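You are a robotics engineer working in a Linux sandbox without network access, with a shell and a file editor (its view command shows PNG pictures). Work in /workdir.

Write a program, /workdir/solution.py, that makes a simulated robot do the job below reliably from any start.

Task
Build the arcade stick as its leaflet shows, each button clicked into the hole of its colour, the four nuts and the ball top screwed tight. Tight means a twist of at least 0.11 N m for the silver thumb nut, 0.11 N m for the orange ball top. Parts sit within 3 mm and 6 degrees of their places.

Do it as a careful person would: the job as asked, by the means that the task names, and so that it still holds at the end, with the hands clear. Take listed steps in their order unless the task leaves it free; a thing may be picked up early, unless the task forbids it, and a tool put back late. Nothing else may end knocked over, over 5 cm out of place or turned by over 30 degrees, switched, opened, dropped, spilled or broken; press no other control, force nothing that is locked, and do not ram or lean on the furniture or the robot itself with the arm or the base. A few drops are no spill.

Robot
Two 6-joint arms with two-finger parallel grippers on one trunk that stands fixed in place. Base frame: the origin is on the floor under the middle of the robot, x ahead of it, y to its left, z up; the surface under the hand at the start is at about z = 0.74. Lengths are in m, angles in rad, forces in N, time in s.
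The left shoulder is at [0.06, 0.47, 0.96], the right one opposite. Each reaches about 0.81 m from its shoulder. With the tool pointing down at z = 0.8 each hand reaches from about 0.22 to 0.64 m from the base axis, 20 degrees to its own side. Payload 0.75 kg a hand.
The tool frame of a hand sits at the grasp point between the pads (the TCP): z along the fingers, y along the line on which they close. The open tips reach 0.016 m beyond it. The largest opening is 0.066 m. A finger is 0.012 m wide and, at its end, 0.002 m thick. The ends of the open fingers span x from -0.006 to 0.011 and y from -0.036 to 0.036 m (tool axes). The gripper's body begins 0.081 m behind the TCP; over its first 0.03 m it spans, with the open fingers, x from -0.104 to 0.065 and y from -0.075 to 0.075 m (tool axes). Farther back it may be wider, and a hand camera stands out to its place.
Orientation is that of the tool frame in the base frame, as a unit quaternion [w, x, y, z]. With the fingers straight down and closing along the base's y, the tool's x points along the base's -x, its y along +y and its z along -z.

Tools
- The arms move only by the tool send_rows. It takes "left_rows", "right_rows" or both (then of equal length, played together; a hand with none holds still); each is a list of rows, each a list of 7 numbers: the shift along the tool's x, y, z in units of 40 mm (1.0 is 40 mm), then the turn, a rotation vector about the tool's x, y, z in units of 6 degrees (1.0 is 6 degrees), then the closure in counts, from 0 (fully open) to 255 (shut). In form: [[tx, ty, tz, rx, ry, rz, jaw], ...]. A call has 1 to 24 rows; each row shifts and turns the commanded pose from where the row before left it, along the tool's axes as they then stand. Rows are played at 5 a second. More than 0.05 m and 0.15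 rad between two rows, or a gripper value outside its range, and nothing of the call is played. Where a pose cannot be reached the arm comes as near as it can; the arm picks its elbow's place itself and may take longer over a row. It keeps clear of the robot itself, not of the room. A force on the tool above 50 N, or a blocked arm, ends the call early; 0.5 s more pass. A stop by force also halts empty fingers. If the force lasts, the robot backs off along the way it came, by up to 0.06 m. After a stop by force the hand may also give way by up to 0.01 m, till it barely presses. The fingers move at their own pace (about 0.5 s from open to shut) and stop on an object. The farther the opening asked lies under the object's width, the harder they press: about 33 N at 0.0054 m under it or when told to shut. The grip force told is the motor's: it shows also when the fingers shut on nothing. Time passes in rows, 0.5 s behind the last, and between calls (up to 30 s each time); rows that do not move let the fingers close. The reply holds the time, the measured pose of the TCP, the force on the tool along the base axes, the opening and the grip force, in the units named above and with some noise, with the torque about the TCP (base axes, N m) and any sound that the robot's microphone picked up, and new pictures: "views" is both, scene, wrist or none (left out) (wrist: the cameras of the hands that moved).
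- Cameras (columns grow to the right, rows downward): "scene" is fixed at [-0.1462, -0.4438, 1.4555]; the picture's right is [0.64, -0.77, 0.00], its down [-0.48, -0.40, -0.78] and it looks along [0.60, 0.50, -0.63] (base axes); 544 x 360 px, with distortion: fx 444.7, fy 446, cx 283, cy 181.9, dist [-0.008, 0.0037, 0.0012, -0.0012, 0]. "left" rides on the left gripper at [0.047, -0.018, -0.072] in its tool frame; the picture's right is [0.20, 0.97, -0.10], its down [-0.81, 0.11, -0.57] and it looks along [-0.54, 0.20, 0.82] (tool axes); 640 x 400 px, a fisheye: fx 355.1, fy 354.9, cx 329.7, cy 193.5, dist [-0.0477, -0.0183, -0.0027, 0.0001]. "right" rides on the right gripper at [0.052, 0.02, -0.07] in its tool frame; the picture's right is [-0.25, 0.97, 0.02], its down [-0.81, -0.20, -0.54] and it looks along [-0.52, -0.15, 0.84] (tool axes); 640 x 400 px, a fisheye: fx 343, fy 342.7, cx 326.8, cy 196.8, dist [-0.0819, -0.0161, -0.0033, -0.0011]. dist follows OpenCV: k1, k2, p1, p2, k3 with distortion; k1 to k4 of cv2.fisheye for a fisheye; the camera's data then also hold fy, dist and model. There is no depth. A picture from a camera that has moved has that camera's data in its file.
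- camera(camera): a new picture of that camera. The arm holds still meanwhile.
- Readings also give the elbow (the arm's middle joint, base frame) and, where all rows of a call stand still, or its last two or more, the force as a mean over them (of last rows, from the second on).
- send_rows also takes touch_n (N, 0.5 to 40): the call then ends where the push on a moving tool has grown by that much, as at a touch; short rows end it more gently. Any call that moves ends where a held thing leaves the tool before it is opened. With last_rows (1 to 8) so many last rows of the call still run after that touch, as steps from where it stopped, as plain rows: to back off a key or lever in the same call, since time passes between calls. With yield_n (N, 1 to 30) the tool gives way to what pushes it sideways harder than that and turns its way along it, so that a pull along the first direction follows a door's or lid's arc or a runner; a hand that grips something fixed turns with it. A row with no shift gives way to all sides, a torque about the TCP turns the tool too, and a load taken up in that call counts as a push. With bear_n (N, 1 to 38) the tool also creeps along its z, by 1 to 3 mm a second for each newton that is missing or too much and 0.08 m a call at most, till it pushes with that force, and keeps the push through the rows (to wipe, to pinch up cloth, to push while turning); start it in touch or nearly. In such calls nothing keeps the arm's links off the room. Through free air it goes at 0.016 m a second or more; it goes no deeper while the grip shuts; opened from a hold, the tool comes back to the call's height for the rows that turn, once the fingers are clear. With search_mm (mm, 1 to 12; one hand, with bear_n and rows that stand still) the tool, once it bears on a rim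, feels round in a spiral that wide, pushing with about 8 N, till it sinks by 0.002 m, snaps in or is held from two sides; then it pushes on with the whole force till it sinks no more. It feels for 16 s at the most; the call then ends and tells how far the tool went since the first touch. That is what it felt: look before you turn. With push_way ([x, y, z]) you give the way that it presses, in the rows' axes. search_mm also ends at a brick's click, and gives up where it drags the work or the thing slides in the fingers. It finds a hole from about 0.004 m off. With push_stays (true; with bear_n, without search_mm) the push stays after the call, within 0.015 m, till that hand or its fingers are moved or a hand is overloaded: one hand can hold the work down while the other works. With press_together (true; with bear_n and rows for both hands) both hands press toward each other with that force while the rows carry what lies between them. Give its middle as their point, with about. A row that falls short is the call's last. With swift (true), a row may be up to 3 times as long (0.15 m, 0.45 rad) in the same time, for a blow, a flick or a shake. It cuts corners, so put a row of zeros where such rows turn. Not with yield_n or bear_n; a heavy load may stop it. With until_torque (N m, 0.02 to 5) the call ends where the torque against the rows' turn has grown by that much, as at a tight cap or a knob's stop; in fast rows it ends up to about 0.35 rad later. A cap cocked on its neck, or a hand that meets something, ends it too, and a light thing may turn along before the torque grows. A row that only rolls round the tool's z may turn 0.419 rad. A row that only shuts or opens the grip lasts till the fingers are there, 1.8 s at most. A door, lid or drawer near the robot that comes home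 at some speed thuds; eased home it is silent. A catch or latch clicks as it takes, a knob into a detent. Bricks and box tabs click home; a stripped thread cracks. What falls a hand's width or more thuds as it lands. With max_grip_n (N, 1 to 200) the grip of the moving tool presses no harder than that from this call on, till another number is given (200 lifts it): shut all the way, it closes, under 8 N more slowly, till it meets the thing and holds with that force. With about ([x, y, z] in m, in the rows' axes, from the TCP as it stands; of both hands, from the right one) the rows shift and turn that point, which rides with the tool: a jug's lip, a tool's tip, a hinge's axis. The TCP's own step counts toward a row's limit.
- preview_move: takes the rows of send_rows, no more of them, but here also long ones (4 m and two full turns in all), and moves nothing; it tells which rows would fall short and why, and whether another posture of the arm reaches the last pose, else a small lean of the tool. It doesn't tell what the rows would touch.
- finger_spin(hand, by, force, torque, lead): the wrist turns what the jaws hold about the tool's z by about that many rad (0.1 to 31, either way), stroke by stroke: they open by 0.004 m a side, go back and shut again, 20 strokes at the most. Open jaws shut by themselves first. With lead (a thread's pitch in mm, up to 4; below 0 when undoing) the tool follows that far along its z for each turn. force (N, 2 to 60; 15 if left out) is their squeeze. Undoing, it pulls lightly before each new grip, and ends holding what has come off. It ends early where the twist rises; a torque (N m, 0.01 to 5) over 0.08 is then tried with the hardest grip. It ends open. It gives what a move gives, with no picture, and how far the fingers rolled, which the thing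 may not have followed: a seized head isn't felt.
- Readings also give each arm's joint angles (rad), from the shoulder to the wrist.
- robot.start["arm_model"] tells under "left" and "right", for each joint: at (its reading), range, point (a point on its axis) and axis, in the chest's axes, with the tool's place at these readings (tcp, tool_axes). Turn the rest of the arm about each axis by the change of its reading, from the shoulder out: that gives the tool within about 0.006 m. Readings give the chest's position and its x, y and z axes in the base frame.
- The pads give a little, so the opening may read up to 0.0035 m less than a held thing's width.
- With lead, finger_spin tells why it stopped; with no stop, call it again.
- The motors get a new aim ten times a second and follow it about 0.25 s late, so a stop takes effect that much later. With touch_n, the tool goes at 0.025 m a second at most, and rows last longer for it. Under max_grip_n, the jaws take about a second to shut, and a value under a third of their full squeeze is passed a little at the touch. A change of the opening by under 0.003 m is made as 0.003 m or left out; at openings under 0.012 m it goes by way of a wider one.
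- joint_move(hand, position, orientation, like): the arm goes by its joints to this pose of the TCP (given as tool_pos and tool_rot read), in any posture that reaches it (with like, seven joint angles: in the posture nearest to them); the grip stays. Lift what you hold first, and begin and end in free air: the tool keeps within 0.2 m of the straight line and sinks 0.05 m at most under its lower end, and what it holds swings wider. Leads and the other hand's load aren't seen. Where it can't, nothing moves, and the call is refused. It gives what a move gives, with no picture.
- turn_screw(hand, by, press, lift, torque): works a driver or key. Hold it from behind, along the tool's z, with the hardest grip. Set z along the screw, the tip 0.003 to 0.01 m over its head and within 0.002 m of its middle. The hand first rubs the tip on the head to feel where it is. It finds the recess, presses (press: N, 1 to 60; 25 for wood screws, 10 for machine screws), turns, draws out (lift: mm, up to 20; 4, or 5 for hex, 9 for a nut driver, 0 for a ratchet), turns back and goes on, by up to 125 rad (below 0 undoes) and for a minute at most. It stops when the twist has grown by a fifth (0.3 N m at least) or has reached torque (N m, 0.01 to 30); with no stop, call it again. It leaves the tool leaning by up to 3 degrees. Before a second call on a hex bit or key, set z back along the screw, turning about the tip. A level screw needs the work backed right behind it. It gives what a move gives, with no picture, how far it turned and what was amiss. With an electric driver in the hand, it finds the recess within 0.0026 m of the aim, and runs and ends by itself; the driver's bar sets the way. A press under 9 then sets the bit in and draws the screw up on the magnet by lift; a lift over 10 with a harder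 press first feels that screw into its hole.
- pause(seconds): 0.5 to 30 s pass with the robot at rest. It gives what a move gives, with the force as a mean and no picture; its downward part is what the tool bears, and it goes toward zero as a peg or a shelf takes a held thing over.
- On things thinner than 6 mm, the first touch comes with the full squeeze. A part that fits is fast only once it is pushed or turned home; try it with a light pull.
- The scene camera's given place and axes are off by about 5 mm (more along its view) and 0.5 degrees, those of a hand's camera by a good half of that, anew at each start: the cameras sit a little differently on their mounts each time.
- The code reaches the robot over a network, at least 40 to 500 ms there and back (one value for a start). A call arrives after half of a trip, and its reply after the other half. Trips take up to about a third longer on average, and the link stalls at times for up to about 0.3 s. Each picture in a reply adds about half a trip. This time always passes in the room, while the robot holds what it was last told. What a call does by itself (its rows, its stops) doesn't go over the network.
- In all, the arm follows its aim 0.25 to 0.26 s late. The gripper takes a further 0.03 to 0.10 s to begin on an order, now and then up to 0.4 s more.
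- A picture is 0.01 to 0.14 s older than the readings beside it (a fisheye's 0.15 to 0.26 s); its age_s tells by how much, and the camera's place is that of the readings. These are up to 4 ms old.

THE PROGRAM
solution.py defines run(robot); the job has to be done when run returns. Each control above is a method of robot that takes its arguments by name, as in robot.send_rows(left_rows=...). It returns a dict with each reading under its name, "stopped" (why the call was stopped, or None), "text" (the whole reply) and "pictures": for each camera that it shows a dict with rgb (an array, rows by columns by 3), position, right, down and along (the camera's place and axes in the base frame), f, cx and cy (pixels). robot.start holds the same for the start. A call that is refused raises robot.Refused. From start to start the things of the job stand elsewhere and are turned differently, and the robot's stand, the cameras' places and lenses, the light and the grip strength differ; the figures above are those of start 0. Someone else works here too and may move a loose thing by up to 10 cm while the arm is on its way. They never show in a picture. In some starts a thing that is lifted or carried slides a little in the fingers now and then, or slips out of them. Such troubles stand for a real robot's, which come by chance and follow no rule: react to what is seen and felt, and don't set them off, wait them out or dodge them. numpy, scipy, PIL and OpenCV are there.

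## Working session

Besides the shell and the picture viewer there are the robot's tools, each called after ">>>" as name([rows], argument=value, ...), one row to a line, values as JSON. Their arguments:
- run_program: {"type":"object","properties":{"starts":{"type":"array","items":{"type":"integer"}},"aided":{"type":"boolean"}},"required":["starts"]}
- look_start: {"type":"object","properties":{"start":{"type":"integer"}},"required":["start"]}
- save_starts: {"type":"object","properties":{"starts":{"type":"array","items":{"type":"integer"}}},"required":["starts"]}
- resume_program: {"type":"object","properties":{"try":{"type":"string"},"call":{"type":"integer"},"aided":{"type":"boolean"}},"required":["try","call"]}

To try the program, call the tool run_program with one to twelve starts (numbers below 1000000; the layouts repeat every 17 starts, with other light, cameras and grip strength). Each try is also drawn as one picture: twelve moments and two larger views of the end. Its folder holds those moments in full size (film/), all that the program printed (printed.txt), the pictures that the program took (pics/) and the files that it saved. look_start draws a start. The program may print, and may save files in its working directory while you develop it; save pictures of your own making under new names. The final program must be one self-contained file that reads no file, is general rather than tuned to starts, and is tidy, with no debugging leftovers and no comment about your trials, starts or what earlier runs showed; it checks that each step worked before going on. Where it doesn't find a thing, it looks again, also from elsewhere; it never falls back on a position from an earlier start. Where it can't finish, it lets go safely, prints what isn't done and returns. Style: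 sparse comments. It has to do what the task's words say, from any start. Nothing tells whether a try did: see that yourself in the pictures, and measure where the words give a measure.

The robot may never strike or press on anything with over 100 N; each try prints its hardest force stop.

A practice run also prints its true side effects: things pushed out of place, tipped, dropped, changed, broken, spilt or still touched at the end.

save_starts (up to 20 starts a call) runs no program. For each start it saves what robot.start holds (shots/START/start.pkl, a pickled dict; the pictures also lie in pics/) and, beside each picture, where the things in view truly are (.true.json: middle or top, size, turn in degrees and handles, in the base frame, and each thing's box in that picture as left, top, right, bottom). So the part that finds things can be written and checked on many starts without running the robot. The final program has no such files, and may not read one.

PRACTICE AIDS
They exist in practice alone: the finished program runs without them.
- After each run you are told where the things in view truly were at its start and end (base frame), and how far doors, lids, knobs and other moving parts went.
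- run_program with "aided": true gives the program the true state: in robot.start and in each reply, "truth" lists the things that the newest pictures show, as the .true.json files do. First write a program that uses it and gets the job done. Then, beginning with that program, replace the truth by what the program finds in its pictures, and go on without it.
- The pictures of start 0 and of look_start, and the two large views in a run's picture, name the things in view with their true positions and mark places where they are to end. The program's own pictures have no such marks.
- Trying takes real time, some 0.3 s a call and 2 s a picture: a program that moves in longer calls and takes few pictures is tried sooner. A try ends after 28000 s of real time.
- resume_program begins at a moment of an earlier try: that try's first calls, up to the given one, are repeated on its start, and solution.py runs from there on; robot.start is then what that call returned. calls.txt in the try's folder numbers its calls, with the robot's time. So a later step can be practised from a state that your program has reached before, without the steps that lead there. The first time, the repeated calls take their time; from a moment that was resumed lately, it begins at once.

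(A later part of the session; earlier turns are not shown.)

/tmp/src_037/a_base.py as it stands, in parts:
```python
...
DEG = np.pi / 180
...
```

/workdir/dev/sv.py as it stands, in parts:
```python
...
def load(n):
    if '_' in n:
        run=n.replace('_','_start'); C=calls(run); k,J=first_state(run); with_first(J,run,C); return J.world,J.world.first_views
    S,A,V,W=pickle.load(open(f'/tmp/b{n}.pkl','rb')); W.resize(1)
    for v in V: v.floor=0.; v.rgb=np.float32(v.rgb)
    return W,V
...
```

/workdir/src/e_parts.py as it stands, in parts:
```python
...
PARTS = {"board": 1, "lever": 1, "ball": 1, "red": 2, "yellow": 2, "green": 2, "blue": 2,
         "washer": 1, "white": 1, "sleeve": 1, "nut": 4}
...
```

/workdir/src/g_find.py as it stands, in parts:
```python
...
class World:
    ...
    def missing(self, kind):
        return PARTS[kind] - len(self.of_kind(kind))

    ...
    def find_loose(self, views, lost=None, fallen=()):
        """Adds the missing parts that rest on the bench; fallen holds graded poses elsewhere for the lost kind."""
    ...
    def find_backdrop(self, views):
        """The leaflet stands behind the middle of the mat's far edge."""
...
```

```bash
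cd /workdir && cat src/k_job.py
```

```text
# For each threaded part: its pitch, its free turns, and the squeeze (N) for running it down and for tightening it.
THREADS = {"nut": (0.8 * MM, 5.1, 11, 200), "ball": (1.0 * MM, 4.9, 10, 19)}
TIGHT, SLIPPING = 0.18, 0.14
PRESSES = (12, 24, 32, 39, 45)
# After each look, two tries to enter a part: how widely to rub, and how far ahead of the seen place (mm).
TRIES = vec(((1.5, 0), (2.5, 0)), ((2, -0.8), (2.5, 1)), ((3, -2), (3, 2))) * MM


class Step:
    """A part's place on the case, and the heights (mm) above it at which it meets its guide and is let go."""

    def __init__(self, kind, place, level, entry, release):
        self.kind, self.place, self.entry, self.release = kind, vec(*place, level), entry * UP, release * UP
        self.thing, self.done = None, False

    @property
    def placed(self):
        return self.thing is not None and self.thing.seat is not None


def leaflet():
    """The steps stage by stage; within a stage the order is free."""
    top = RIM + PLATE
    buttons = [Step(colour, place, top - 20.3, 20.3, 12) for colour, place in HOLES]
    return [[Step("board", PINS, PIN_BED, 10, 0)], [Step("lever", SEAT, FLOOR, 10, 0)], [Step("panel", (0, 0), RIM, 13.5, 0)],
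            [Step("nut", stud, top, 10.5, 4.5) for stud in STUDS[::-1]], buttons[:8], buttons[8:],
            [Step("sleeve", SEAT, FLOOR + COLLAR_TOP, 34.5, 20)], [Step("washer", SEAT, top, 27.5, 8)],
            [Step("ball", SEAT, FLOOR + SHOULDER, 10, 5)]]


class Job(Hands):
    def __init__(self, robot):
        super().__init__(robot)
        self.stages, self.astray = leaflet(), False

    def build(self):
        for attempt in range(3):
            try:
                if self.world.backdrop is None:
                    self.survey()
            except SETBACKS:
                if attempt == 2:
                    raise
        for stage in self.stages:
            waiting, troubles, upset = [step for step in stage if not step.done], 0, None
            while waiting:
                try:
                    if upset is not None:
                        self.recover(upset.kind)
                    upset = None
                    checkpoint(self)  # DEV
                    self.mount(waiting[0])
                    waiting.pop(0).done = True
                except SETBACKS as trouble:
                    print(f"Setback: {trouble}")
                    setback(self, trouble)  # DEV
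                    troubles, upset = troubles + 1, upset or waiting[0]
                    self.astray |= type(trouble) is not Trouble
                    if troubles > 9 + len(stage):
                        raise
                    if troubles % 3 == 0:
                        waiting.append(waiting.pop(0))

    def mount(self, step):
        if not step.placed:
            step.thing = self.bring(step)
        if step.kind in BUTTONS:
            self.click(step.thing)
        elif step.kind in SCREWED:
            self.screw(step.thing)
        else:
            self.inspect(step.thing)

    def empty_hands(self):
        """Takes back what is still held to where it came from, and lifts the fingers clear."""
        arm = self.busy
        if arm is not None and arm.holding:
            arm.move(arm.drawn_in(arm.tool + 0.04 * UP), pace=0.015)
            self.put_down(arm, arm.origin)
        elif arm is not None:
            if arm.load is not None:
                arm.load.pose, arm.load, self.astray = arm.origin, None, True
            self.let_go(arm)

    def recover(self, kind):
        if self.busy is not None:
            self.poor_views.append(self.busy.last_view.pose.p)
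        self.empty_hands()
        if self.astray:
            kinds = BUTTONS if kind in BUTTONS else (kind,)
            vacant = [step for step in sum(self.stages, []) if step.kind in kinds and not step.placed]
            self.look_around(kind, [Pose(step.place * self.world.size) for step in vacant])
            self.astray = False

    def retire(self):
        for _ in range(3):
            try:
                self.empty_hands()
                return self.engage(None)
            except SETBACKS as trouble:
                print(f"Setback: {trouble}")

    def bring(self, step):
        """Puts a part of the step's kind on its seat, unless one has fallen there."""
        world, seat = self.world, Pose(step.place * self.world.size)
        things = [thing for thing in world.of_kind(step.kind) if thing.seat is None]
        if not things:
            raise Astray(f"no loose {step.kind} was found")
        for thing in things:
            off = (world.case.pose @ seat).inv @ thing.pose
            askew = wrap(off.yaw, 2 * np.pi / SYMMETRY.get(step.kind, 360))
            if norm(off.p[:2]) < 3 * MM and off.p[2] < (step.release[2] + 3) * MM and max(off.tilt, abs(askew)) < 0.1:
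                thing.seat = flat_pose(seat.p, off.yaw - askew)
                return thing
        leg = self.fetch(things, world.case.pose @ seat + step.release * world.size)
        thing, seat = leg.arm.load, Pose(seat.p, world.case.pose.R.T @ leg.end.R)
        leg.arm.fitted = thing
        self.lower(leg.arm, seat, step.entry * world.size, step.release * world.size)
        self.let_go(leg.arm)
        thing.seat, thing.pose = seat, world.case.pose @ seat
        return thing

    def lower(self, arm, seat, entry, release):
        """Lines the load up over its seat by sight and lowers it past the height at which it meets its guide."""
        world, thing, deep = self.world, arm.load, (release - entry)[2] + 3 * MM

        def mouth():
            return world.case.pose @ seat @ arm.hold.inv + entry

        def height():
            log('  at', (arm.tool(FINGERTIP) - mouth()(FINGERTIP)) / MM)  # DEV
            return (arm.tool.p - mouth().p)[2]

        for tries in TRIES:
            if thing is world.panel:
                self.travel(arm, mouth() + 0.045 * UP)
                self.check_hold(arm, arm.look())
            else:
                view = self.view_work(arm, world.case.pose(seat.p), mouth())
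                self.check_hold(arm, view)
                world.follow_work(view, thing)
            self.travel(arm, mouth() + 0.014 * UP)
            for width, ahead in tries:
                goal = mouth() + ahead * unit(np.cross(mouth().R[:, 1], UP))
                # The sleeve has to pass the shaft's threaded tip before it meets its guide.
                for rise in (14, 4) if thing.kind == "sleeve" else (4,):
                    arm.reach(goal + rise * MM * UP, 1.2 * MM, 2)
                    height()  # DEV
                arm.move(goal - MM * UP, pace=0.004, free=False, push=1.5)
                if height() > -2 * MM:
                    arm.rub(goal, width)
                if height() < -MM:
                    arm.move(goal - entry + release, pace=0.004, free=False, push=2)
                    if height() > min(deep, -3.8 * MM):
                        arm.rub(goal, width)
                    if height() < deep:
                        return
                arm.move(goal + 8 * MM * UP, pace=0.01)
        raise Trouble(f"the {thing.name} did not go in")

    def click(self, thing):
        """Presses a button with the shut fingertips, harder and harder, until it is heard to snap in."""
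        arm, goal = plan_press(self.world, self.arms, thing, self.busy)
        arm.jaw, arm.fitted = 4 * MM, thing
        self.travel(arm, goal + 0.014 * UP)
        arm.reach(goal + 5 * MM * UP, 2 * MM, 2)
        for force in PRESSES:
            off = arm.tool(FINGERTIP) - goal(FINGERTIP)
            if not -9 * MM < off[2] < 12 * MM:
                break
            reply = arm.move(goal, pace=0.004, free=False, push=force)
            off = arm.tool(FINGERTIP) - goal(FINGERTIP)
            log('  pressed', force, off / MM, reply[arm.side + '_force'], round((np.pi - goal.tilt) / DEG))  # DEV
            if thing.clicked or max(norm(off[:2]), off[2]) > 5 * MM or norm(reply[arm.side + "_force"]) > 42:
                break
        arm.move(goal + (0.02 + max(off[2], 0)) * UP, pace=0.01)
        if not -9 * MM < off[2] < 5 * MM:
            thing.seat = None
            raise Astray(f"the {thing.name} is not in its hole")
        # A button that has twice borne the hardest press without a sound was home already.
        thing.pressed += abs(off).max() < 5 * MM
        if not thing.clicked and thing.pressed < 2:
            raise Trouble(f"the {thing.name} did not click")

    def screw(self, thing):
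        """Runs a part down its thread with a light grip that slips if it seats, then tightens it step by step."""
        world, (pitch, turns, light, firm) = self.world, THREADS[thing.kind]
        arm, grip, yaw, sweep = plan_strokes(world, self.arms, thing)
        log('STROKES', arm.side, grip.lean / DEG, sweep)  # DEV
        home, length, row, twists = thing.pose.p, turns * 2 * np.pi, 0.2 if grip.lean else 0.42, [0.0] * 3

        def frame(angle):
            rise = pitch * max(length - turned - angle, 0) / (2 * np.pi)
            return flat_pose(world.case.pose(thing.seat.p) + rise * UP, yaw - angle)

        def follow():
            """The case creeps on the mat, but the part is always midway between the pads."""
            across = arm.tool.R[:, 1] * FLAT
            world.put_work(world.face.pose + across * (across @ (arm.tool(grip.pad) - thing.pose.p)))

        def swing(start, end, tool, step, back=0 * UP, **options):
            angles = np.linspace(start, end, int(abs(end - start) / step) + 2)[1:]
            reply = arm.move(*[frame(a) @ tool + back * a / sweep for a in angles], pace=1, swift=True, **options)
            if end: log('  swing', turned, end, (frame(end) @ tool).inv(arm.tool.p) / MM, reply[arm.side + '_finger_force'], reply[arm.side + '_moment'][2], (thing.pose.p - home)[:2] / MM)  # DEV
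            return reply[arm.side + "_moment"][2]

        def tight():
            return min(twists[-2:]) > TIGHT or np.mean(twists[-3:]) > SLIPPING and min(twists[-3:]) > SLIPPING / 2

        arm.jaw, turned = grip.opening, thing.turned
        self.travel(arm, frame(0) @ grip.tool + 8 * MM * UP)
        arm.reach(frame(0) @ grip.tool, 1.5 * MM)
        limit = max(turned, length) + 8 * np.pi
        while True:
            running, angle = turned < length - 0.3, 0.0
            arm.grip(0, max_grip_n=light if running else firm)
            if abs(arm.opening + MM - grip.width) > 4 * MM:
                thing.seat, thing.turned = None, 0.0
                raise Astray(f"the {thing.name} is not on its thread")
            follow()
            held = frame(0).inv @ arm.tool
            if running:
                angle = min(sweep, length - turned)
                thing.turned += angle
                arm.drags.append(swing(0, angle, held, row, 0.15 * (home - thing.pose.p) * FLAT, free=False))
            while not running and angle < sweep - 0.1 and not tight():
                start, angle = angle, min(angle + (0.1 if twists[-1] > TIGHT else 0.4), sweep)
                twists.append(swing(start, angle, held, row, free=False) - np.median(arm.drags))
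            follow()
            thing.turned = turned = turned + angle
            if tight() or turned > limit:
                break
            swing(angle, 0, grip.tool, max(row, 0.3), jaw=grip.opening)
            log('  back', (frame(0) @ grip.tool).inv(arm.tool.p) / MM)  # DEV
            if norm(arm.tool.p - (frame(0) @ grip.tool).p) > 3.5 * MM:
                arm.reach(frame(0) @ grip.tool, 2.5 * MM, 2)
        self.let_go(arm)
        if not tight():
            raise Trouble(f"the {thing.name} did not get tight")
        world.follow_work(self.view_work(arm, thing.pose.p, arm.tool))

    def inspect(self, thing):
        arm = min(self.arms, key=lambda arm: norm(arm.shoulder - thing.middle) + 0.08 * (arm is not self.busy))
        arm.jaw = WIDEST
        if not self.world.seated(self.view_work(arm, thing.middle), thing):
            thing.seat = None
            raise Astray(f"the {thing.name} does not sit in its place")


def run(robot):
    job = Job(robot)
    try:
        job.build()
    except SETBACKS as trouble:
        print(f"Giving up: {trouble}")
    job.retire()
    undone = [step.kind for step in sum(job.stages, []) if not step.done]
    print("Not done: " + ", ".join(undone) if undone else "The arcade stick is assembled.")
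```

```bash
cd /workdir && cat dev/svall.sh; cat dev/sv.py; cat mk.py; cat dev/full.py
```

```text
cd /workdir/dev; export OMP_NUM_THREADS=1
timeout 570 python3 sv.py 102 103 104 105 106 107 108 109 034_119 034_121 036_116 036_128 > /tmp/p1 2>&1 &  timeout 570 python3 sv.py 110 111 112 113 114 115 117 118 037_120 037_130 037_135 037_145 > /tmp/p2 2>&1; wait; cat /tmp/p1 /tmp/p2 | tail -30
"margins of true parts over lookalikes in all surveys"
from lib import *
import lib
def load(n):
    if '_' in n:
        run=n.replace('_','_start'); C=calls(run); k,J=first_state(run); with_first(J,run,C); return J.world,J.world.first_views
    S,A,V,W=pickle.load(open(f'/tmp/b{n}.pkl','rb')); W.resize(1)
    for v in V: v.floor=0.; v.rgb=np.float32(v.rgb)
    return W,V
if __name__=='__main__':
  for n in sys.argv[1:]:
    W,V=load(n); W.first_views,W.first_places=[],[]; W.things=W.things[:2]; lib.log=lambda *a:None
    W.find_backdrop(V); W.find_loose(V); out=[]
    plane=grid(*BENCH_HALF,2*MM)+vec(*BENCH_MIDDLE[:2],W.level); clear=[W.clear_view(v) for v in V]; P=layers(clear,plane)
    rel=lambda p:'%d,%d'%tuple((W.backdrop.R.T@(p-W.case.pose.p))[:2]*100)
    R=np.array([W.backdrop.R.T@(t.middle-W.case.pose.p) for t in W.things[2:]])
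    for kind in PARTS:
        PARTS[kind]+=1; g,p=max([f for f in W.search(clear,P,plane,kind) if f[0] and W.vacant(Thing(kind,f[1],W.shapes).foot,kind)]+[(0,None)],key=first); PARTS[kind]-=1
        t=min(W.of_kind(kind),key=lambda t:t.merit)
        if t.merit-g<.3 or t.merit<.62 or W.missing(kind) or t.toppled: out.append(f"{kind}{'_'*int(t.toppled)}{'!'*W.missing(kind)} {t.merit:.2f}@{rel(t.middle)}"+(f" vs {g:.2f}{'_'*int(p.tilt>.5)}@{rel(p.p)}" if g else ''))
    print(n,'L%d'%(int(n[-3:])%17),(R.min(0)[:2]*100).round(),(R.max(0)[:2]*100).round(),[t.kind for t in W.things if t.toppled],' | '.join(out),flush=True)
import sys,glob,zlib,base64
s=''.join(open(f).read() for f in sorted(glob.glob('/workdir/src/[a-z]_*.py')))
if len(sys.argv)>1:
    s+=open('/workdir/dev/harness.py').read()+open(sys.argv[1]).read()+'\n'
    for a in sys.argv[2:]: s+=('STATE=%r'%base64.b64encode(zlib.compress(open(a,'rb').read())) if a.endswith('.pkl') else a)+'\n'
else: s=''.join(l for l in s.splitlines(True) if '# DEV' not in l)
compile(s,'solution.py','exec'); open('/workdir/solution.py','w').write(s)
def run(robot):
    import traceback
    job=begin(robot,STATE)
    try: job.build()
    except Trouble as e: log('GIVING UP',e)
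    except Exception: log('CRASH',traceback.format_exc()); return
    job.retire(); log('END',[s.kind for st in job.stages for s in st if not s.done],round(time.time()-T0))
```

```bash
cd /workdir/dev; export OMP_NUM_THREADS=1; cat > svt.py <<'E'
from sv import *
import time
for n in sys.argv[1:]:
    W,V=load(n); W.first_views,W.first_places=[],[]; W.things=W.things[:2]; lib.log=lambda *a:None
    t=time.process_time(); W.find_backdrop(V); W.find_loose(V)
    print(n,round(time.process_time()-t,1),{k:W.missing(k) for k in PARTS if W.missing(k)},[(t.kind,round(t.merit,2),round(t.pose.tilt/DEG)) for t in W.things[2:] if t.merit<0.8 or t.kind=='lever' or t.toppled],flush=True)
E
(timeout 500 python3 svt.py 034_119 034_121 036_116 036_128 039_123 039_125 > /tmp/p1 2>&1 &  timeout 500 python3 svt.py 037_120 037_130 037_135 037_145 039_126 039_149 > /tmp/p2 2>&1; wait; cat /tmp/p1 /tmp/p2)
```

```text
034_119 28.9 {} [('lever', np.float64(0.77), 0), ('ball', np.float64(0.8), 1), ('yellow', np.float64(0.77), 1), ('washer', np.float64(0.7), 1)]
034_121 8.7 {} [('lever', np.float64(0.8), 1), ('red', np.float64(0.76), 2), ('yellow', np.float64(0.76), 1), ('washer', np.float64(0.74), 3), ('white', np.float64(0.69), 2)]
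036_116 4.8 {} [('board', np.float64(0.8), 1), ('lever', np.float64(0.83), 1), ('yellow', np.float64(0.72), 1), ('washer', np.float64(0.7), 1)]
036_128 8.9 {} [('board', np.float64(0.77), 1), ('lever', np.float64(0.81), 1), ('ball', np.float64(0.77), 0), ('yellow', np.float64(0.77), 2), ('washer', np.float64(0.6), 3), ('white', np.float64(0.72), 82)]
039_123 27.6 {} [('lever', np.float64(0.8), 1), ('washer', np.float64(0.68), 0)]
039_125 7.6 {} [('lever', np.float64(0.84), 0), ('ball', np.float64(0.79), 0), ('red', np.float64(0.79), 2), ('red', np.float64(0.74), 1), ('yellow', np.float64(0.77), 2), ('green', np.float64(0.84), 84), ('washer', np.float64(0.74), 1)]
037_120 38.3 {} [('lever', np.float64(0.78), 1), ('ball', np.float64(0.78), 0), ('red', np.float64(0.77), 1), ('washer', np.float64(0.61), 2), ('white', np.float64(0.8), 0), ('nut', np.float64(0.66), 1)]
037_130 35.7 {} [('board', np.float64(0.79), 1), ('lever', np.float64(0.7), 1), ('red', np.float64(0.8), 82), ('yellow', np.float64(0.79), 2), ('green', np.float64(0.84), 83), ('washer', np.float64(0.68), 1), ('white', np.float64(0.76), 82), ('sleeve', np.float64(1.03), 89), ('nut', np.float64(0.77), 1)]
037_135 8.5 {} [('board', np.float64(0.77), 1), ('lever', np.float64(0.83), 1), ('ball', np.float64(0.76), 1), ('yellow', np.float64(0.75), 1), ('green', np.float64(0.74), 2), ('blue', np.float64(0.79), 1), ('washer', np.float64(0.73), 2), ('sleeve', np.float64(0.76), 1)]
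037_145 4.6 {} [('lever', np.float64(0.84), 1), ('red', np.float64(0.78), 2), ('washer', np.float64(0.72), 3), ('white', np.float64(0.87), 82)]
039_126 24.0 {} [('lever', np.float64(0.79), 1), ('yellow', np.float64(0.79), 1), ('washer', np.float64(0.73), 1)]
039_149 28.6 {} [('lever', np.float64(0.77), 1), ('yellow', np.float64(0.73), 1), ('blue', np.float64(0.78), 0), ('washer', np.float64(0.68), 2)]
```

```bash
cd /workdir && python3 mk.py dev/full.py && wc solution.py
```

```text
  2037  13189 104728 solution.py
```

>>> run_program(starts=[127,129,131,134,142,139])

```text
start 127: the program ran to its end; ended at 1564 s after 756 calls; force stops 0; side effects: none; picture: runs/040_start127/film.png
truly, at the start (base frame, m): encoder board middle [0.537, -0.293, 0.763], turned -94.0 degrees; lever unit middle [0.59, -0.177, 0.79], turned 95.0 degrees; control panel middle [0.471, 0.296, 0.764], turned -4.0 degrees; shaft sleeve middle [0.299, 0.22, 0.765], turned 3.0 degrees; dust washer middle [0.333, 0.013, 0.758], turned -121.0 degrees; silver thumb nut middle [0.35, 0.133, 0.756], turned -124.0 degrees; silver thumb nut middle [0.277, -0.129, 0.756], turned -53.0 degrees; silver thumb nut middle [0.377, 0.163, 0.756], turned -8.0 degrees; silver thumb nut middle [0.371, 0.04, 0.756], turned -4.0 degrees; red arcade button middle [0.314, -0.175, 0.763], turned 156.0 degrees; red arcade button middle [0.37, -0.11, 0.763], turned -138.0 degrees; yellow arcade button middle [0.28, -0.267, 0.763], turned 81.0 degrees; yellow arcade button middle [0.581, -0.33, 0.763], turned -77.0 degrees; green arcade button middle [0.425, -0.126, 0.763], turned 154.0 degrees; green arcade button middle [0.487, -0.348, 0.763], turned 38.0 degrees; blue arcade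 button middle [0.343, -0.333, 0.763], turned -96.0 degrees
truly, at the end (base frame, m): control panel middle [0.479, 0.026, 0.795], turned -95.0 degrees; shaft sleeve middle [0.485, 0.098, 0.809], turned -4.0 degrees; dust washer middle [0.485, 0.098, 0.798], turned -65.0 degrees; silver thumb nut middle [0.554, 0.13, 0.804], turned -59.0 degrees; silver thumb nut middle [0.406, -0.078, 0.804], turned -39.0 degrees; silver thumb nut middle [0.424, 0.141, 0.804], turned -33.0 degrees; silver thumb nut middle [0.535, -0.089, 0.804], turned 24.0 degrees; red arcade button middle [0.491, 0.045, 0.791], turned 63.0 degrees; red arcade button middle [0.453, 0.048, 0.791], turned 178.0 degrees; yellow arcade button middle [0.462, 0.012, 0.791], turned 17.0 degrees; yellow arcade button middle [0.499, 0.008, 0.791], turned 29.0 degrees; green arcade button middle [0.459, -0.024, 0.791], turned 116.0 degrees; green arcade button middle [0.496, -0.027, 0.791], turned 165.0 degrees; blue arcade button middle [0.452, -0.06, 0.791], turned 16.0 degrees; blue arcade button middle [0.489, -0.063, 0.791], turned 167.0 degrees; small start button middle [0.536, -0.013, 0.791], turned 144.0 degrees

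start 129: the program ran to its end; ended at 1893 s after 842 calls; force stops 0; side effects: none; picture: runs/040_start129/film.png
truly, at the start (base frame, m): encoder board middle [0.569, -0.179, 0.758], turned -83.0 degrees; lever unit middle [0.578, 0.112, 0.784], turned 102.0 degrees; control panel middle [0.399, 0.355, 0.759], turned -162.0 degrees; shaft sleeve middle [0.275, 0.191, 0.76], turned -44.0 degrees; dust washer middle [0.315, 0.072, 0.753], turned 103.0 degrees; silver thumb nut middle [0.264, 0.217, 0.751], turned 49.0 degrees; silver thumb nut middle [0.27, 0.094, 0.751], turned 57.0 degrees; silver thumb nut middle [0.295, 0.239, 0.751], turned 56.0 degrees; silver thumb nut middle [0.325, 0.173, 0.751], turned 131.0 degrees; red arcade button middle [0.345, -0.222, 0.758], turned -81.0 degrees; red arcade button middle [0.293, 0.148, 0.758], turned -65.0 degrees; yellow arcade button middle [0.598, -0.079, 0.758], turned -88.0 degrees; yellow arcade button middle [0.412, -0.219, 0.758], turned -146.0 degrees; green arcade button middle [0.532, -0.228, 0.758], turned 147.0 degrees; green arcade button middle [0.445, -0.045, 0.758], turned -167.0 degrees; blue arcade button middle [0.333, -0.054, 0.758], turned 112.0 degrees
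truly, at the end (base frame, m): control panel middle [0.454, 0.116, 0.789], turned -83.0 degrees; shaft sleeve middle [0.445, 0.185, 0.802], turned 36.0 degrees; dust washer middle [0.445, 0.185, 0.792], turned 148.0 degrees; silver thumb nut middle [0.379, 0.214, 0.797], turned -25.0 degrees; silver thumb nut middle [0.404, 0.003, 0.797], turned 129.0 degrees; silver thumb nut middle [0.528, 0.018, 0.797], turned 97.0 degrees; silver thumb nut middle [0.504, 0.229, 0.797], turned 59.0 degrees; red arcade button middle [0.425, 0.132, 0.785], turned -39.0 degrees; red arcade button middle [0.461, 0.136, 0.785], turned -63.0 degrees; yellow arcade button middle [0.44, 0.099, 0.785], turned -50.0 degrees; yellow arcade button middle [0.477, 0.103, 0.785], turned -121.0 degrees; green arcade button middle [0.445, 0.064, 0.785], turned -118.0 degrees; green arcade button middle [0.481, 0.069, 0.785], turned -135.0 degrees; blue arcade button middle [0.481, 0.034, 0.785], turned 125.0 degrees; blue arcade button middle [0.445, 0.029, 0.785], turned -71.0 degrees; small start button middle [0.515, 0.09, 0.785], turned 99.0 degrees
Setback: the fingers missed the nut

start 131: the program ran to its end; ended at 1799 s after 904 calls; force stops 0; side effects: none; picture: runs/040_start131/film.png
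truly, at the start (base frame, m): encoder board middle [0.546, -0.156, 0.751], turned 141.0 degrees; lever unit middle [0.618, 0.128, 0.778], turned 22.0 degrees; control panel middle [0.475, 0.399, 0.753], turned -1.0 degrees; shaft sleeve middle [0.326, 0.293, 0.753], turned -112.0 degrees; dust washer middle [0.342, 0.127, 0.747], turned 68.0 degrees; silver thumb nut middle [0.305, 0.205, 0.745], turned 75.0 degrees; silver thumb nut middle [0.306, 0.287, 0.745], turned 176.0 degrees; silver thumb nut middle [0.389, 0.292, 0.745], turned 10.0 degrees; silver thumb nut middle [0.372, 0.191, 0.745], turned 100.0 degrees; red arcade button middle [0.35, 0.018, 0.752], turned 96.0 degrees; red arcade button middle [0.287, -0.045, 0.752], turned -160.0 degrees; yellow arcade button middle [0.381, -0.058, 0.752], turned -25.0 degrees; yellow arcade button middle [0.409, -0.007, 0.752], turned 107.0 degrees; green arcade button middle [0.454, -0.084, 0.752], turned -5.0 degrees; green arcade button middle [0.296, 0.043, 0.752], turned 129.0 degrees; blue arcade button middle [0.364, -0.194, 0.752], turned -173.0 degrees
truly, at the end (base frame, m): control panel middle [0.485, 0.141, 0.783], turned -95.0 degrees; shaft sleeve middle [0.489, 0.211, 0.796], turned -96.0 degrees; dust washer middle [0.489, 0.21, 0.785], turned 124.0 degrees; silver thumb nut middle [0.413, 0.041, 0.791], turned 97.0 degrees; silver thumb nut middle [0.43, 0.252, 0.791], turned 152.0 degrees; silver thumb nut middle [0.555, 0.242, 0.791], turned 48.0 degrees; silver thumb nut middle [0.538, 0.031, 0.791], turned -55.0 degrees; red arcade button middle [0.496, 0.159, 0.779], turned 88.0 degrees; red arcade button middle [0.459, 0.162, 0.779], turned -40.0 degrees; yellow arcade button middle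 [0.505, 0.124, 0.779], turned 6.0 degrees; yellow arcade button middle [0.468, 0.127, 0.779], turned 123.0 degrees; green arcade button middle [0.465, 0.092, 0.779], turned 93.0 degrees; green arcade button middle [0.502, 0.089, 0.779], turned -163.0 degrees; blue arcade button middle [0.495, 0.055, 0.779], turned -70.0 degrees; blue arcade button middle [0.459, 0.058, 0.779], turned -150.0 degrees; small start button middle [0.54, 0.104, 0.779], turned 34.0 degrees
Setback: the fingers missed the board
Setback: the yellow button is not where it was

start 134: the program ran to its end; ended at 1694 s after 885 calls; force stops 0; side effects: none; picture: runs/040_start134/film.png
truly, at the start (base frame, m): encoder board middle [0.54, -0.304, 0.758], turned -99.0 degrees; lever unit middle [0.627, -0.083, 0.784], turned 84.0 degrees; control panel middle [0.527, 0.253, 0.759], turned -12.0 degrees; shaft sleeve middle [0.291, -0.024, 0.743], turned 81.0 degrees; dust washer middle [0.367, 0.004, 0.753], turned 86.0 degrees; silver thumb nut middle [0.373, 0.129, 0.751], turned -27.0 degrees; silver thumb nut middle [0.332, 0.096, 0.751], turned 43.0 degrees; silver thumb nut middle [0.399, 0.151, 0.751], turned 94.0 degrees; silver thumb nut middle [0.408, 0.096, 0.751], turned 9.0 degrees; red arcade button middle [0.617, -0.236, 0.758], turned -89.0 degrees; red arcade button middle [0.391, -0.189, 0.758], turned 86.0 degrees; yellow arcade button middle [0.346, -0.125, 0.758], turned -3.0 degrees; yellow arcade button middle [0.435, -0.176, 0.758], turned -142.0 degrees; green arcade button middle [0.324, -0.39, 0.75], turned 59.0 degrees; green arcade button middle [0.388, -0.252, 0.758], turned 0.0 degrees; blue arcade button middle [0.469, -0.327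, 0.758], turned -121.0 degrees
truly, at the end (base frame, m): control panel middle [0.51, 0.005, 0.789], turned -100.0 degrees; shaft sleeve middle [0.523, 0.074, 0.802], turned 142.0 degrees; dust washer middle [0.522, 0.073, 0.791], turned 148.0 degrees; silver thumb nut middle [0.432, -0.088, 0.797], turned -98.0 degrees; silver thumb nut middle [0.555, -0.109, 0.797], turned -152.0 degrees; silver thumb nut middle [0.59, 0.098, 0.797], turned -1.0 degrees; silver thumb nut middle [0.468, 0.12, 0.797], turned -125.0 degrees; red arcade button middle [0.523, 0.022, 0.785], turned -12.0 degrees; red arcade button middle [0.487, 0.029, 0.785], turned 148.0 degrees; yellow arcade button middle [0.493, -0.007, 0.785], turned -88.0 degrees; yellow arcade button middle [0.529, -0.014, 0.785], turned 149.0 degrees; green arcade button middle [0.487, -0.041, 0.785], turned -21.0 degrees; green arcade button middle [0.523, -0.048, 0.785], turned -62.0 degrees; blue arcade button middle [0.513, -0.081, 0.785], turned -82.0 degrees; blue arcade button middle [0.477, -0.075, 0.785], turned 79.0 degrees; small start button middle [0.562, -0.037, 0.785], turned -57.0 degrees
Setback: the nut is not where it was

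start 142: the program ran to its end; ended at 1598 s after 723 calls; force stops 0; side effects: none; picture: runs/040_start142/film.png
truly, at the start (base frame, m): encoder board middle [0.568, -0.278, 0.765], turned 70.0 degrees; lever unit middle [0.626, -0.151, 0.792], turned 128.0 degrees; control panel middle [0.52, 0.302, 0.767], turned 5.0 degrees; shaft sleeve middle [0.352, 0.267, 0.768], turned -55.0 degrees; dust washer middle [0.372, 0.038, 0.761], turned 75.0 degrees; silver thumb nut middle [0.342, 0.064, 0.759], turned -5.0 degrees; silver thumb nut middle [0.338, 0.181, 0.759], turned 134.0 degrees; silver thumb nut middle [0.499, 0.199, 0.759], turned -34.0 degrees; silver thumb nut middle [0.426, 0.112, 0.759], turned 142.0 degrees; red arcade button middle [0.488, -0.105, 0.766], turned 152.0 degrees; red arcade button middle [0.404, -0.14, 0.766], turned -69.0 degrees; yellow arcade button middle [0.303, -0.245, 0.766], turned -19.0 degrees; yellow arcade button middle [0.456, -0.365, 0.758], turned 31.0 degrees; green arcade button middle [0.286, -0.32, 0.758], turned 92.0 degrees; green arcade button middle [0.594, -0.373, 0.759], turned -14.0 degrees; blue arcade button middle [0.63, -0.236, 0.766], turned -137.0 degrees
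truly, at the end (base frame, m): control panel middle [0.512, 0.041, 0.797], turned -99.0 degrees; shaft sleeve middle [0.523, 0.109, 0.81], turned -160.0 degrees; dust washer middle [0.523, 0.109, 0.8], turned 137.0 degrees; silver thumb nut middle [0.559, -0.076, 0.806], turned -117.0 degrees; silver thumb nut middle [0.434, -0.057, 0.806], turned 24.0 degrees; silver thumb nut middle [0.591, 0.136, 0.806], turned 17.0 degrees; silver thumb nut middle [0.466, 0.156, 0.806], turned -35.0 degrees; red arcade button middle [0.488, 0.064, 0.793], turned 70.0 degrees; red arcade button middle [0.524, 0.059, 0.793], turned -98.0 degrees; yellow arcade button middle [0.494, 0.028, 0.793], turned -96.0 degrees; yellow arcade button middle [0.531, 0.022, 0.793], turned 154.0 degrees; green arcade button middle [0.525, -0.013, 0.793], turned 7.0 degrees; green arcade button middle [0.489, -0.007, 0.793], turned 90.0 degrees; blue arcade button middle [0.516, -0.047, 0.793], turned -134.0 degrees; blue arcade button middle [0.48, -0.041, 0.793], turned 63.0 degrees; small start button middle [0.565, -0.001, 0.793], turned -34.0 degrees

start 139: the program ran to its end; ended at 2544 s after 1257 calls; force stops 0; side effects: as washer on the floor; as washer was dropped, not set down; picture: runs/040_start139/film.png
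truly, at the start (base frame, m): encoder board middle [0.552, -0.181, 0.75], turned -135.0 degrees; lever unit middle [0.642, 0.069, 0.776], turned 112.0 degrees; control panel middle [0.521, 0.374, 0.752], turned 173.0 degrees; shaft sleeve middle [0.293, -0.042, 0.745], turned -6.0 degrees; dust washer middle [0.379, 0.121, 0.746], turned -109.0 degrees; silver thumb nut middle [0.319, 0.142, 0.738], turned -96.0 degrees; silver thumb nut middle [0.332, 0.306, 0.737], turned -150.0 degrees; silver thumb nut middle [0.462, 0.282, 0.744], turned -35.0 degrees; silver thumb nut middle [0.413, 0.142, 0.744], turned 166.0 degrees; red arcade button middle [0.5, -0.297, 0.743], turned 167.0 degrees; red arcade button middle [0.332, -0.032, 0.751], turned -50.0 degrees; yellow arcade button middle [0.396, -0.034, 0.751], turned 180.0 degrees; yellow arcade button middle [0.469, -0.142, 0.751], turned -156.0 degrees; green arcade button middle [0.301, -0.151, 0.751], turned 11.0 degrees; green arcade button middle [0.325, -0.262, 0.743], turned 74.0 degrees; blue arcade button middle [0.355, -0.239, 0.744], turned 176.0 degrees
truly, at the end (base frame, m): lever unit middle [0.523, 0.197, 0.781], turned 171.0 degrees; control panel middle [0.513, 0.13, 0.781], turned -99.0 degrees; shaft sleeve middle [0.523, 0.197, 0.793], turned 23.0 degrees; silver thumb nut middle [0.469, 0.241, 0.789], turned -140.0 degrees; silver thumb nut middle [0.589, 0.222, 0.789], turned -166.0 degrees; silver thumb nut middle [0.557, 0.02, 0.789], turned -93.0 degrees; silver thumb nut middle [0.438, 0.039, 0.789], turned 13.0 degrees; red arcade button middle [0.49, 0.152, 0.777], turned -58.0 degrees; red arcade button middle [0.525, 0.147, 0.777], turned -68.0 degrees; yellow arcade button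 middle [0.531, 0.112, 0.777], turned -179.0 degrees; yellow arcade button middle [0.496, 0.117, 0.777], turned -38.0 degrees; green arcade button middle [0.526, 0.079, 0.777], turned 28.0 degrees; green arcade button middle [0.491, 0.084, 0.777], turned -107.0 degrees; blue arcade button middle [0.482, 0.052, 0.777], turned -42.0 degrees; blue arcade button middle [0.517, 0.046, 0.777], turned 97.0 degrees; small start button middle [0.563, 0.09, 0.777], turned -153.0 degrees
Setback: the nut lies another way than it seemed
Setback: the washer did not go in
Setback: the washer is not where it was
Setback: the washer is not where it was
Setback: the fingers missed the washer
Setback: the washer is not where it was
Setback: the fingers missed the washer
Setback: no loose washer was found
Setback: no loose washer was found
Setback: no loose washer was found
Setback: no loose washer was found
Setback: no loose washer was found
```

```bash
cd /workdir; tail -qn1 runs/040*/log.txt; cat dev/sb.sh; cat dev/lg.sh; grep -n "LEG washer\|SETBACK\|LEG sleeve" runs/040_start139/log.txt | cut -c1-200
```

```text
756@1563 END [] 2479
842@1893 END [] 2815
904@1799 END [] 2560
885@1694 END [] 2952
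1257@2543 END ['washer', 'ball'] 3520
723@1598 END [] 2482
#!/bin/bash
# sb.sh run before after [from to]: context of each setback
f=$(ls -d /workdir/runs/${1/_/_start}*|head -1)/log.txt
awk -F@ -v a=${4:-0} -v b=${5:-99999} '$1+0>=a && $1+0<=b' $f | grep -v "CHECKP\|>> send_rows stopped\| rej \|review" | uniq | grep -B${2:-5} -A${3:-2} SETBACK | sed 's/np.float64//g; s/  */ /g; s/\[ /[/g; s/ \]/]/g; s/\(\.[0-9][0-9]\)[0-9]*/\1/g; s/\.0,/,/g' | cut -c1-${W:-120}
#!/bin/bash
# lg.sh run from to [extra grep -v pattern]
f=$(ls -d /workdir/runs/${1/_/_start}*|head -1)/log.txt
awk -F@ -v a=${2:-0} -v b=${3:-99999} '$1+0>=a && $1+0<=b' $f | grep -v "CHECKP\|hardest press\|[se] stops so far\|swing\|${4:-zzzz}" | sed 's/  */ /g; s/\[ /[/g; s/ \]/]/g; s/\(\.[0-9][0-9]\)[0-9]*/\1/g' | cut -c1-${W:-170}
139:246@504 SETBACK the nut lies another way than it seemed
455:742@1514 LEG sleeve left 0 True [294.05 -41.26 730.38] [523.99 197.55 796.55] 0.491
471:765@1555 LEG washer left 0 True [380.33 122.27 745.  ] [523.85 197.57 789.52] 1.497
512:820@1674 SETBACK the washer did not go in
514:825@1686 LEG washer left 0 True [375.57 129.5  745.65] [524.12 197.53 789.25] 1.004
516:827@1689 SETBACK the washer is not where it was
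521:873@1777 LEG washer left 0 True [377.4  132.72 743.36] [523.78 197.42 789.65] 1.252
523:876@1788 SETBACK the washer is not where it was
528:923@1880 LEG washer left 0 True [376.94 132.48 743.85] [523.84 197.74 789.46] 1.84
531:931@1903 SETBACK the fingers missed the washer
536:977@1990 LEG washer left 0 True [381.33 131.19 743.16] [524.28 197.45 789.53] 3.137
538:980@2001 SETBACK the washer is not where it was
543:1027@2092 LEG washer left 0 True [381.2  132.47 743.05] [524.32 197.59 789.52] 3.802
546:1035@2110 SETBACK the fingers missed the washer
552:1081@2198 SETBACK no loose washer was found
557:1125@2284 SETBACK no loose washer was found
562:1169@2371 SETBACK no loose washer was found
567:1213@2458 SETBACK no loose washer was found
572:1257@2543 SETBACK no loose washer was found
```

View /workdir/runs/040_start139/film.png

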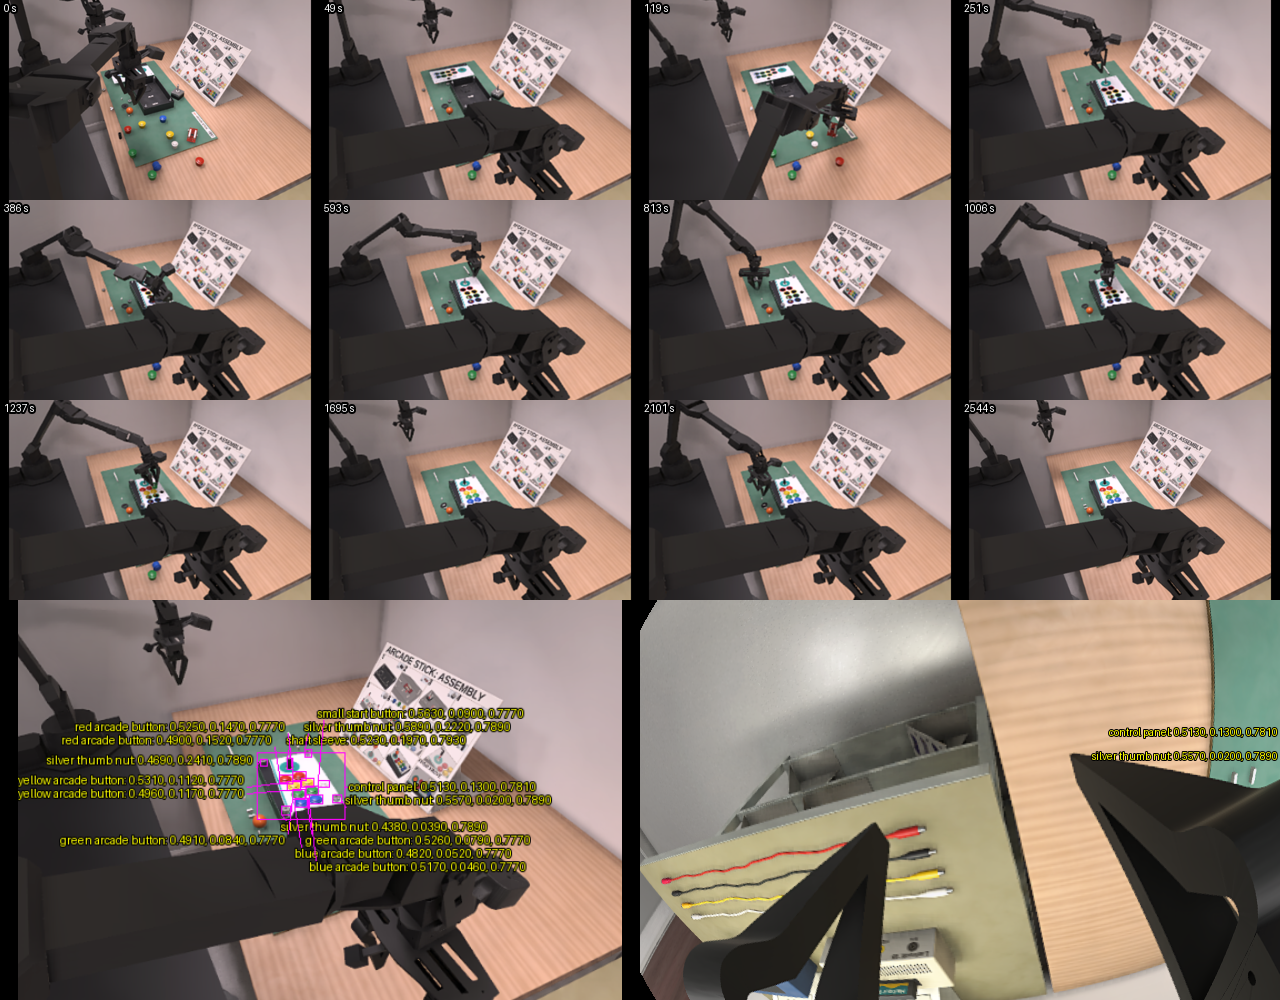

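```bash
cd /workdir && W=150 dev/lg.sh 040_139 742 1040 ' rej \|review' | head -120
```

```text
742@1514 LEG sleeve left 0 True [294.05 -41.26 730.38] [523.99 197.55 796.55] 0.49
744@1518 #89 refind sleeve 0.89/1.00 [-0.61 0.27 0.32] [0.1 0.2 -3.1] 0.88
749@1526 gripped sleeve 11.1 12.11 [0.07 0.84 0.83]
750@1527 rose [-0.63 1.28 18.76]
752@1529 #90 hold sleeve 0.82/0.49 [0.33 -0.35 0.32] [-0. 0.1 0.2] 0.82 0.85
754@1533 #91 hold sleeve 0.84/0.49 [-0.05 0.06 0.14] [-0. 0. 0.1] 0.84 0.86
754@1533 #92 work panel 0.70/0.30 [0.02 -0.08 -0.19] [0.1 -0.1 0.]
757@1539 at [0.21 0.03 12.78]
759@1542 at [0.18 -0.1 5.28]
760@1543 at [2.73 -1.29 1.47]
761@1549 at [-0.71 0.79 -3.49]
762@1550 at [-0.38 0.84 -15.89]
762@1550 at [-0.38 0.84 -15.89]
765@1555 #93 work panel 0.83/0.26 [-0.15 0.08 0.11] [-0.1 0. 0.]
765@1555 sleeved 1.0 [28.21 31.69 29.65]
765@1555 LEG washer left 0 True [380.33 122.27 745.] [523.85 197.57 789.52] 1.49
767@1561 #94 refind washer 0.63/1.00 [0.32 0.27 0.66] [-0.1 -0.1 -0.6] 0.63
771@1568 gripped washer 31.3 33.54 [-0.06 -1.1 0.48]
772@1569 rose [0.4 -0.65 21.71]
774@1570 #95 hold washer 0.80/0.80 [0.16 -0.04 0.04] [0. 0. 0.2] 0.79 0.79
776@1575 #96 hold washer 0.82/0.80 [0. 0.03 0.1] [0. -0. -0.1] 0.81 0.82
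776@1575 #97 work panel 0.65/0.26 [0.06 -0.03 0.01] [0. 0. -0.]
779@1580 at [0.96 1.57 -0.33]
780@1582 at [0.02 0.7 -1.68]
781@1587 at [-0.27 -0.76 -1.8]
782@1589 at [1.78 -1.08 -3.69]
783@1594 at [1.9 -0.69 -3.89]
786@1599 at [-0.38 0.27 0.63]
787@1600 at [-0.44 0.5 -2.67]
787@1600 at [-0.44 0.5 -2.67]
788@1602 at [2.39 -1.08 -4.28]
789@1607 at [1.56 -0.79 -4.52]
792@1611 #98 hold washer 0.11/0.79 [-1.01 -0.58 -0.1] [-0. 0. -0.1] 0.10 0.02
792@1611 #99 work panel 0.67/0.27 [0.15 -0.18 -0.22] [0. -0. 0.]
794@1615 at [-0.9 -0.14 4.79]
795@1616 at [-1.47 0.08 -1.4]
796@1622 at [0.87 0.67 -4.06]
797@1624 at [2.31 -0.26 -4.58]
798@1629 at [1.24 0.12 -4.38]
801@1633 at [-1.41 -0.06 1.79]
802@1635 at [0.76 -1.28 -2.61]
802@1635 at [0.76 -1.28 -2.61]
803@1636 at [2.91 -1.79 -4.2]
804@1642 at [1.07 0.18 -4.55]
807@1645 #100 hold washer 0.09/0.77 [-0.49 -0.57 -0.09] [-0. 0. 0.1] 0.09 0.08
807@1645 #101 work panel 0.63/0.28 [0.02 0.18 -0.12] [-0. 0. -0.]
810@1651 at [-1.26 0.55 5.84]
811@1652 at [-2.59 1.24 -2.05]
811@1652 at [-2.59 1.24 -2.05]
812@1654 at [2.33 -0.05 -4.57]
813@1660 at [0.48 0.97 -4.57]
816@1664 at [2.55 -0.75 3.02]
817@1666 at [0.98 0.18 -4.]
817@1666 at [0.98 0.18 -4.]
818@1668 at [2.71 -0.77 -4.61]
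819@1673 at [2.46 -0.16 -4.69]
820@1674 SETBACK the washer did not go in
825@1686 LEG washer left 0 True [375.57 129.5 745.65] [524.12 197.53 789.25] 1.00
827@1689 #102 refind washer 0.36/1.00 [1.66 3.73 -0.18] [-0.1 -0.2 -2.2] 0.36
827@1689 SETBACK the washer is not where it was
873@1777 fallen? washer []
873@1777 looked around [('washer', [378.0, 133.0, 743.0], 9)] 20
873@1777 LEG washer left 0 True [377.4 132.72 743.36] [523.78 197.42 789.65] 1.25
876@1788 #103 refind washer 0.34/1.00 [-0.19 0.49 -0.25] [-0. 0. -3.3] 0.34
876@1788 SETBACK the washer is not where it was
923@1880 fallen? washer []
923@1880 looked around [('washer', [377.0, 133.0, 744.0], 11)] 20
923@1880 LEG washer left 0 True [376.94 132.48 743.85] [523.84 197.74 789.46] 1.84
925@1889 #104 refind washer 0.62/1.00 [0.83 0.57 0.1] [0.1 -0.1 1.8] 0.62
931@1903 gripped washer 13.8 33.54 [0.6 -5.89 -3.89]
931@1903 SETBACK the fingers missed the washer
977@1990 fallen? washer []
977@1990 looked around [('washer', [381.0, 131.0, 743.0], 7)] 20
977@1990 LEG washer left 0 True [381.33 131.19 743.16] [524.28 197.45 789.53] 3.13
980@2001 #105 refind washer 0.26/1.00 [-0.4 1.25 0.11] [-0. -0.1 3.1] 0.26
980@2001 SETBACK the washer is not where it was
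1027@2092 fallen? washer []
1027@2092 looked around [('washer', [381.0, 132.0, 743.0], 9)] 20
1027@2092 LEG washer left 0 True [381.2 132.47 743.05] [524.32 197.59 789.52] 3.80
1029@2101 #106 refind washer 0.50/1.00 [-0.05 0.18 0.7] [0.1 -0.3 -5.4] 0.50
1035@2110 gripped washer 0.0 33.54 [-0.32 -1.21 -3.06]
1035@2110 SETBACK the fingers missed the washer
1039@2119 >> send_rows heard: thud
```

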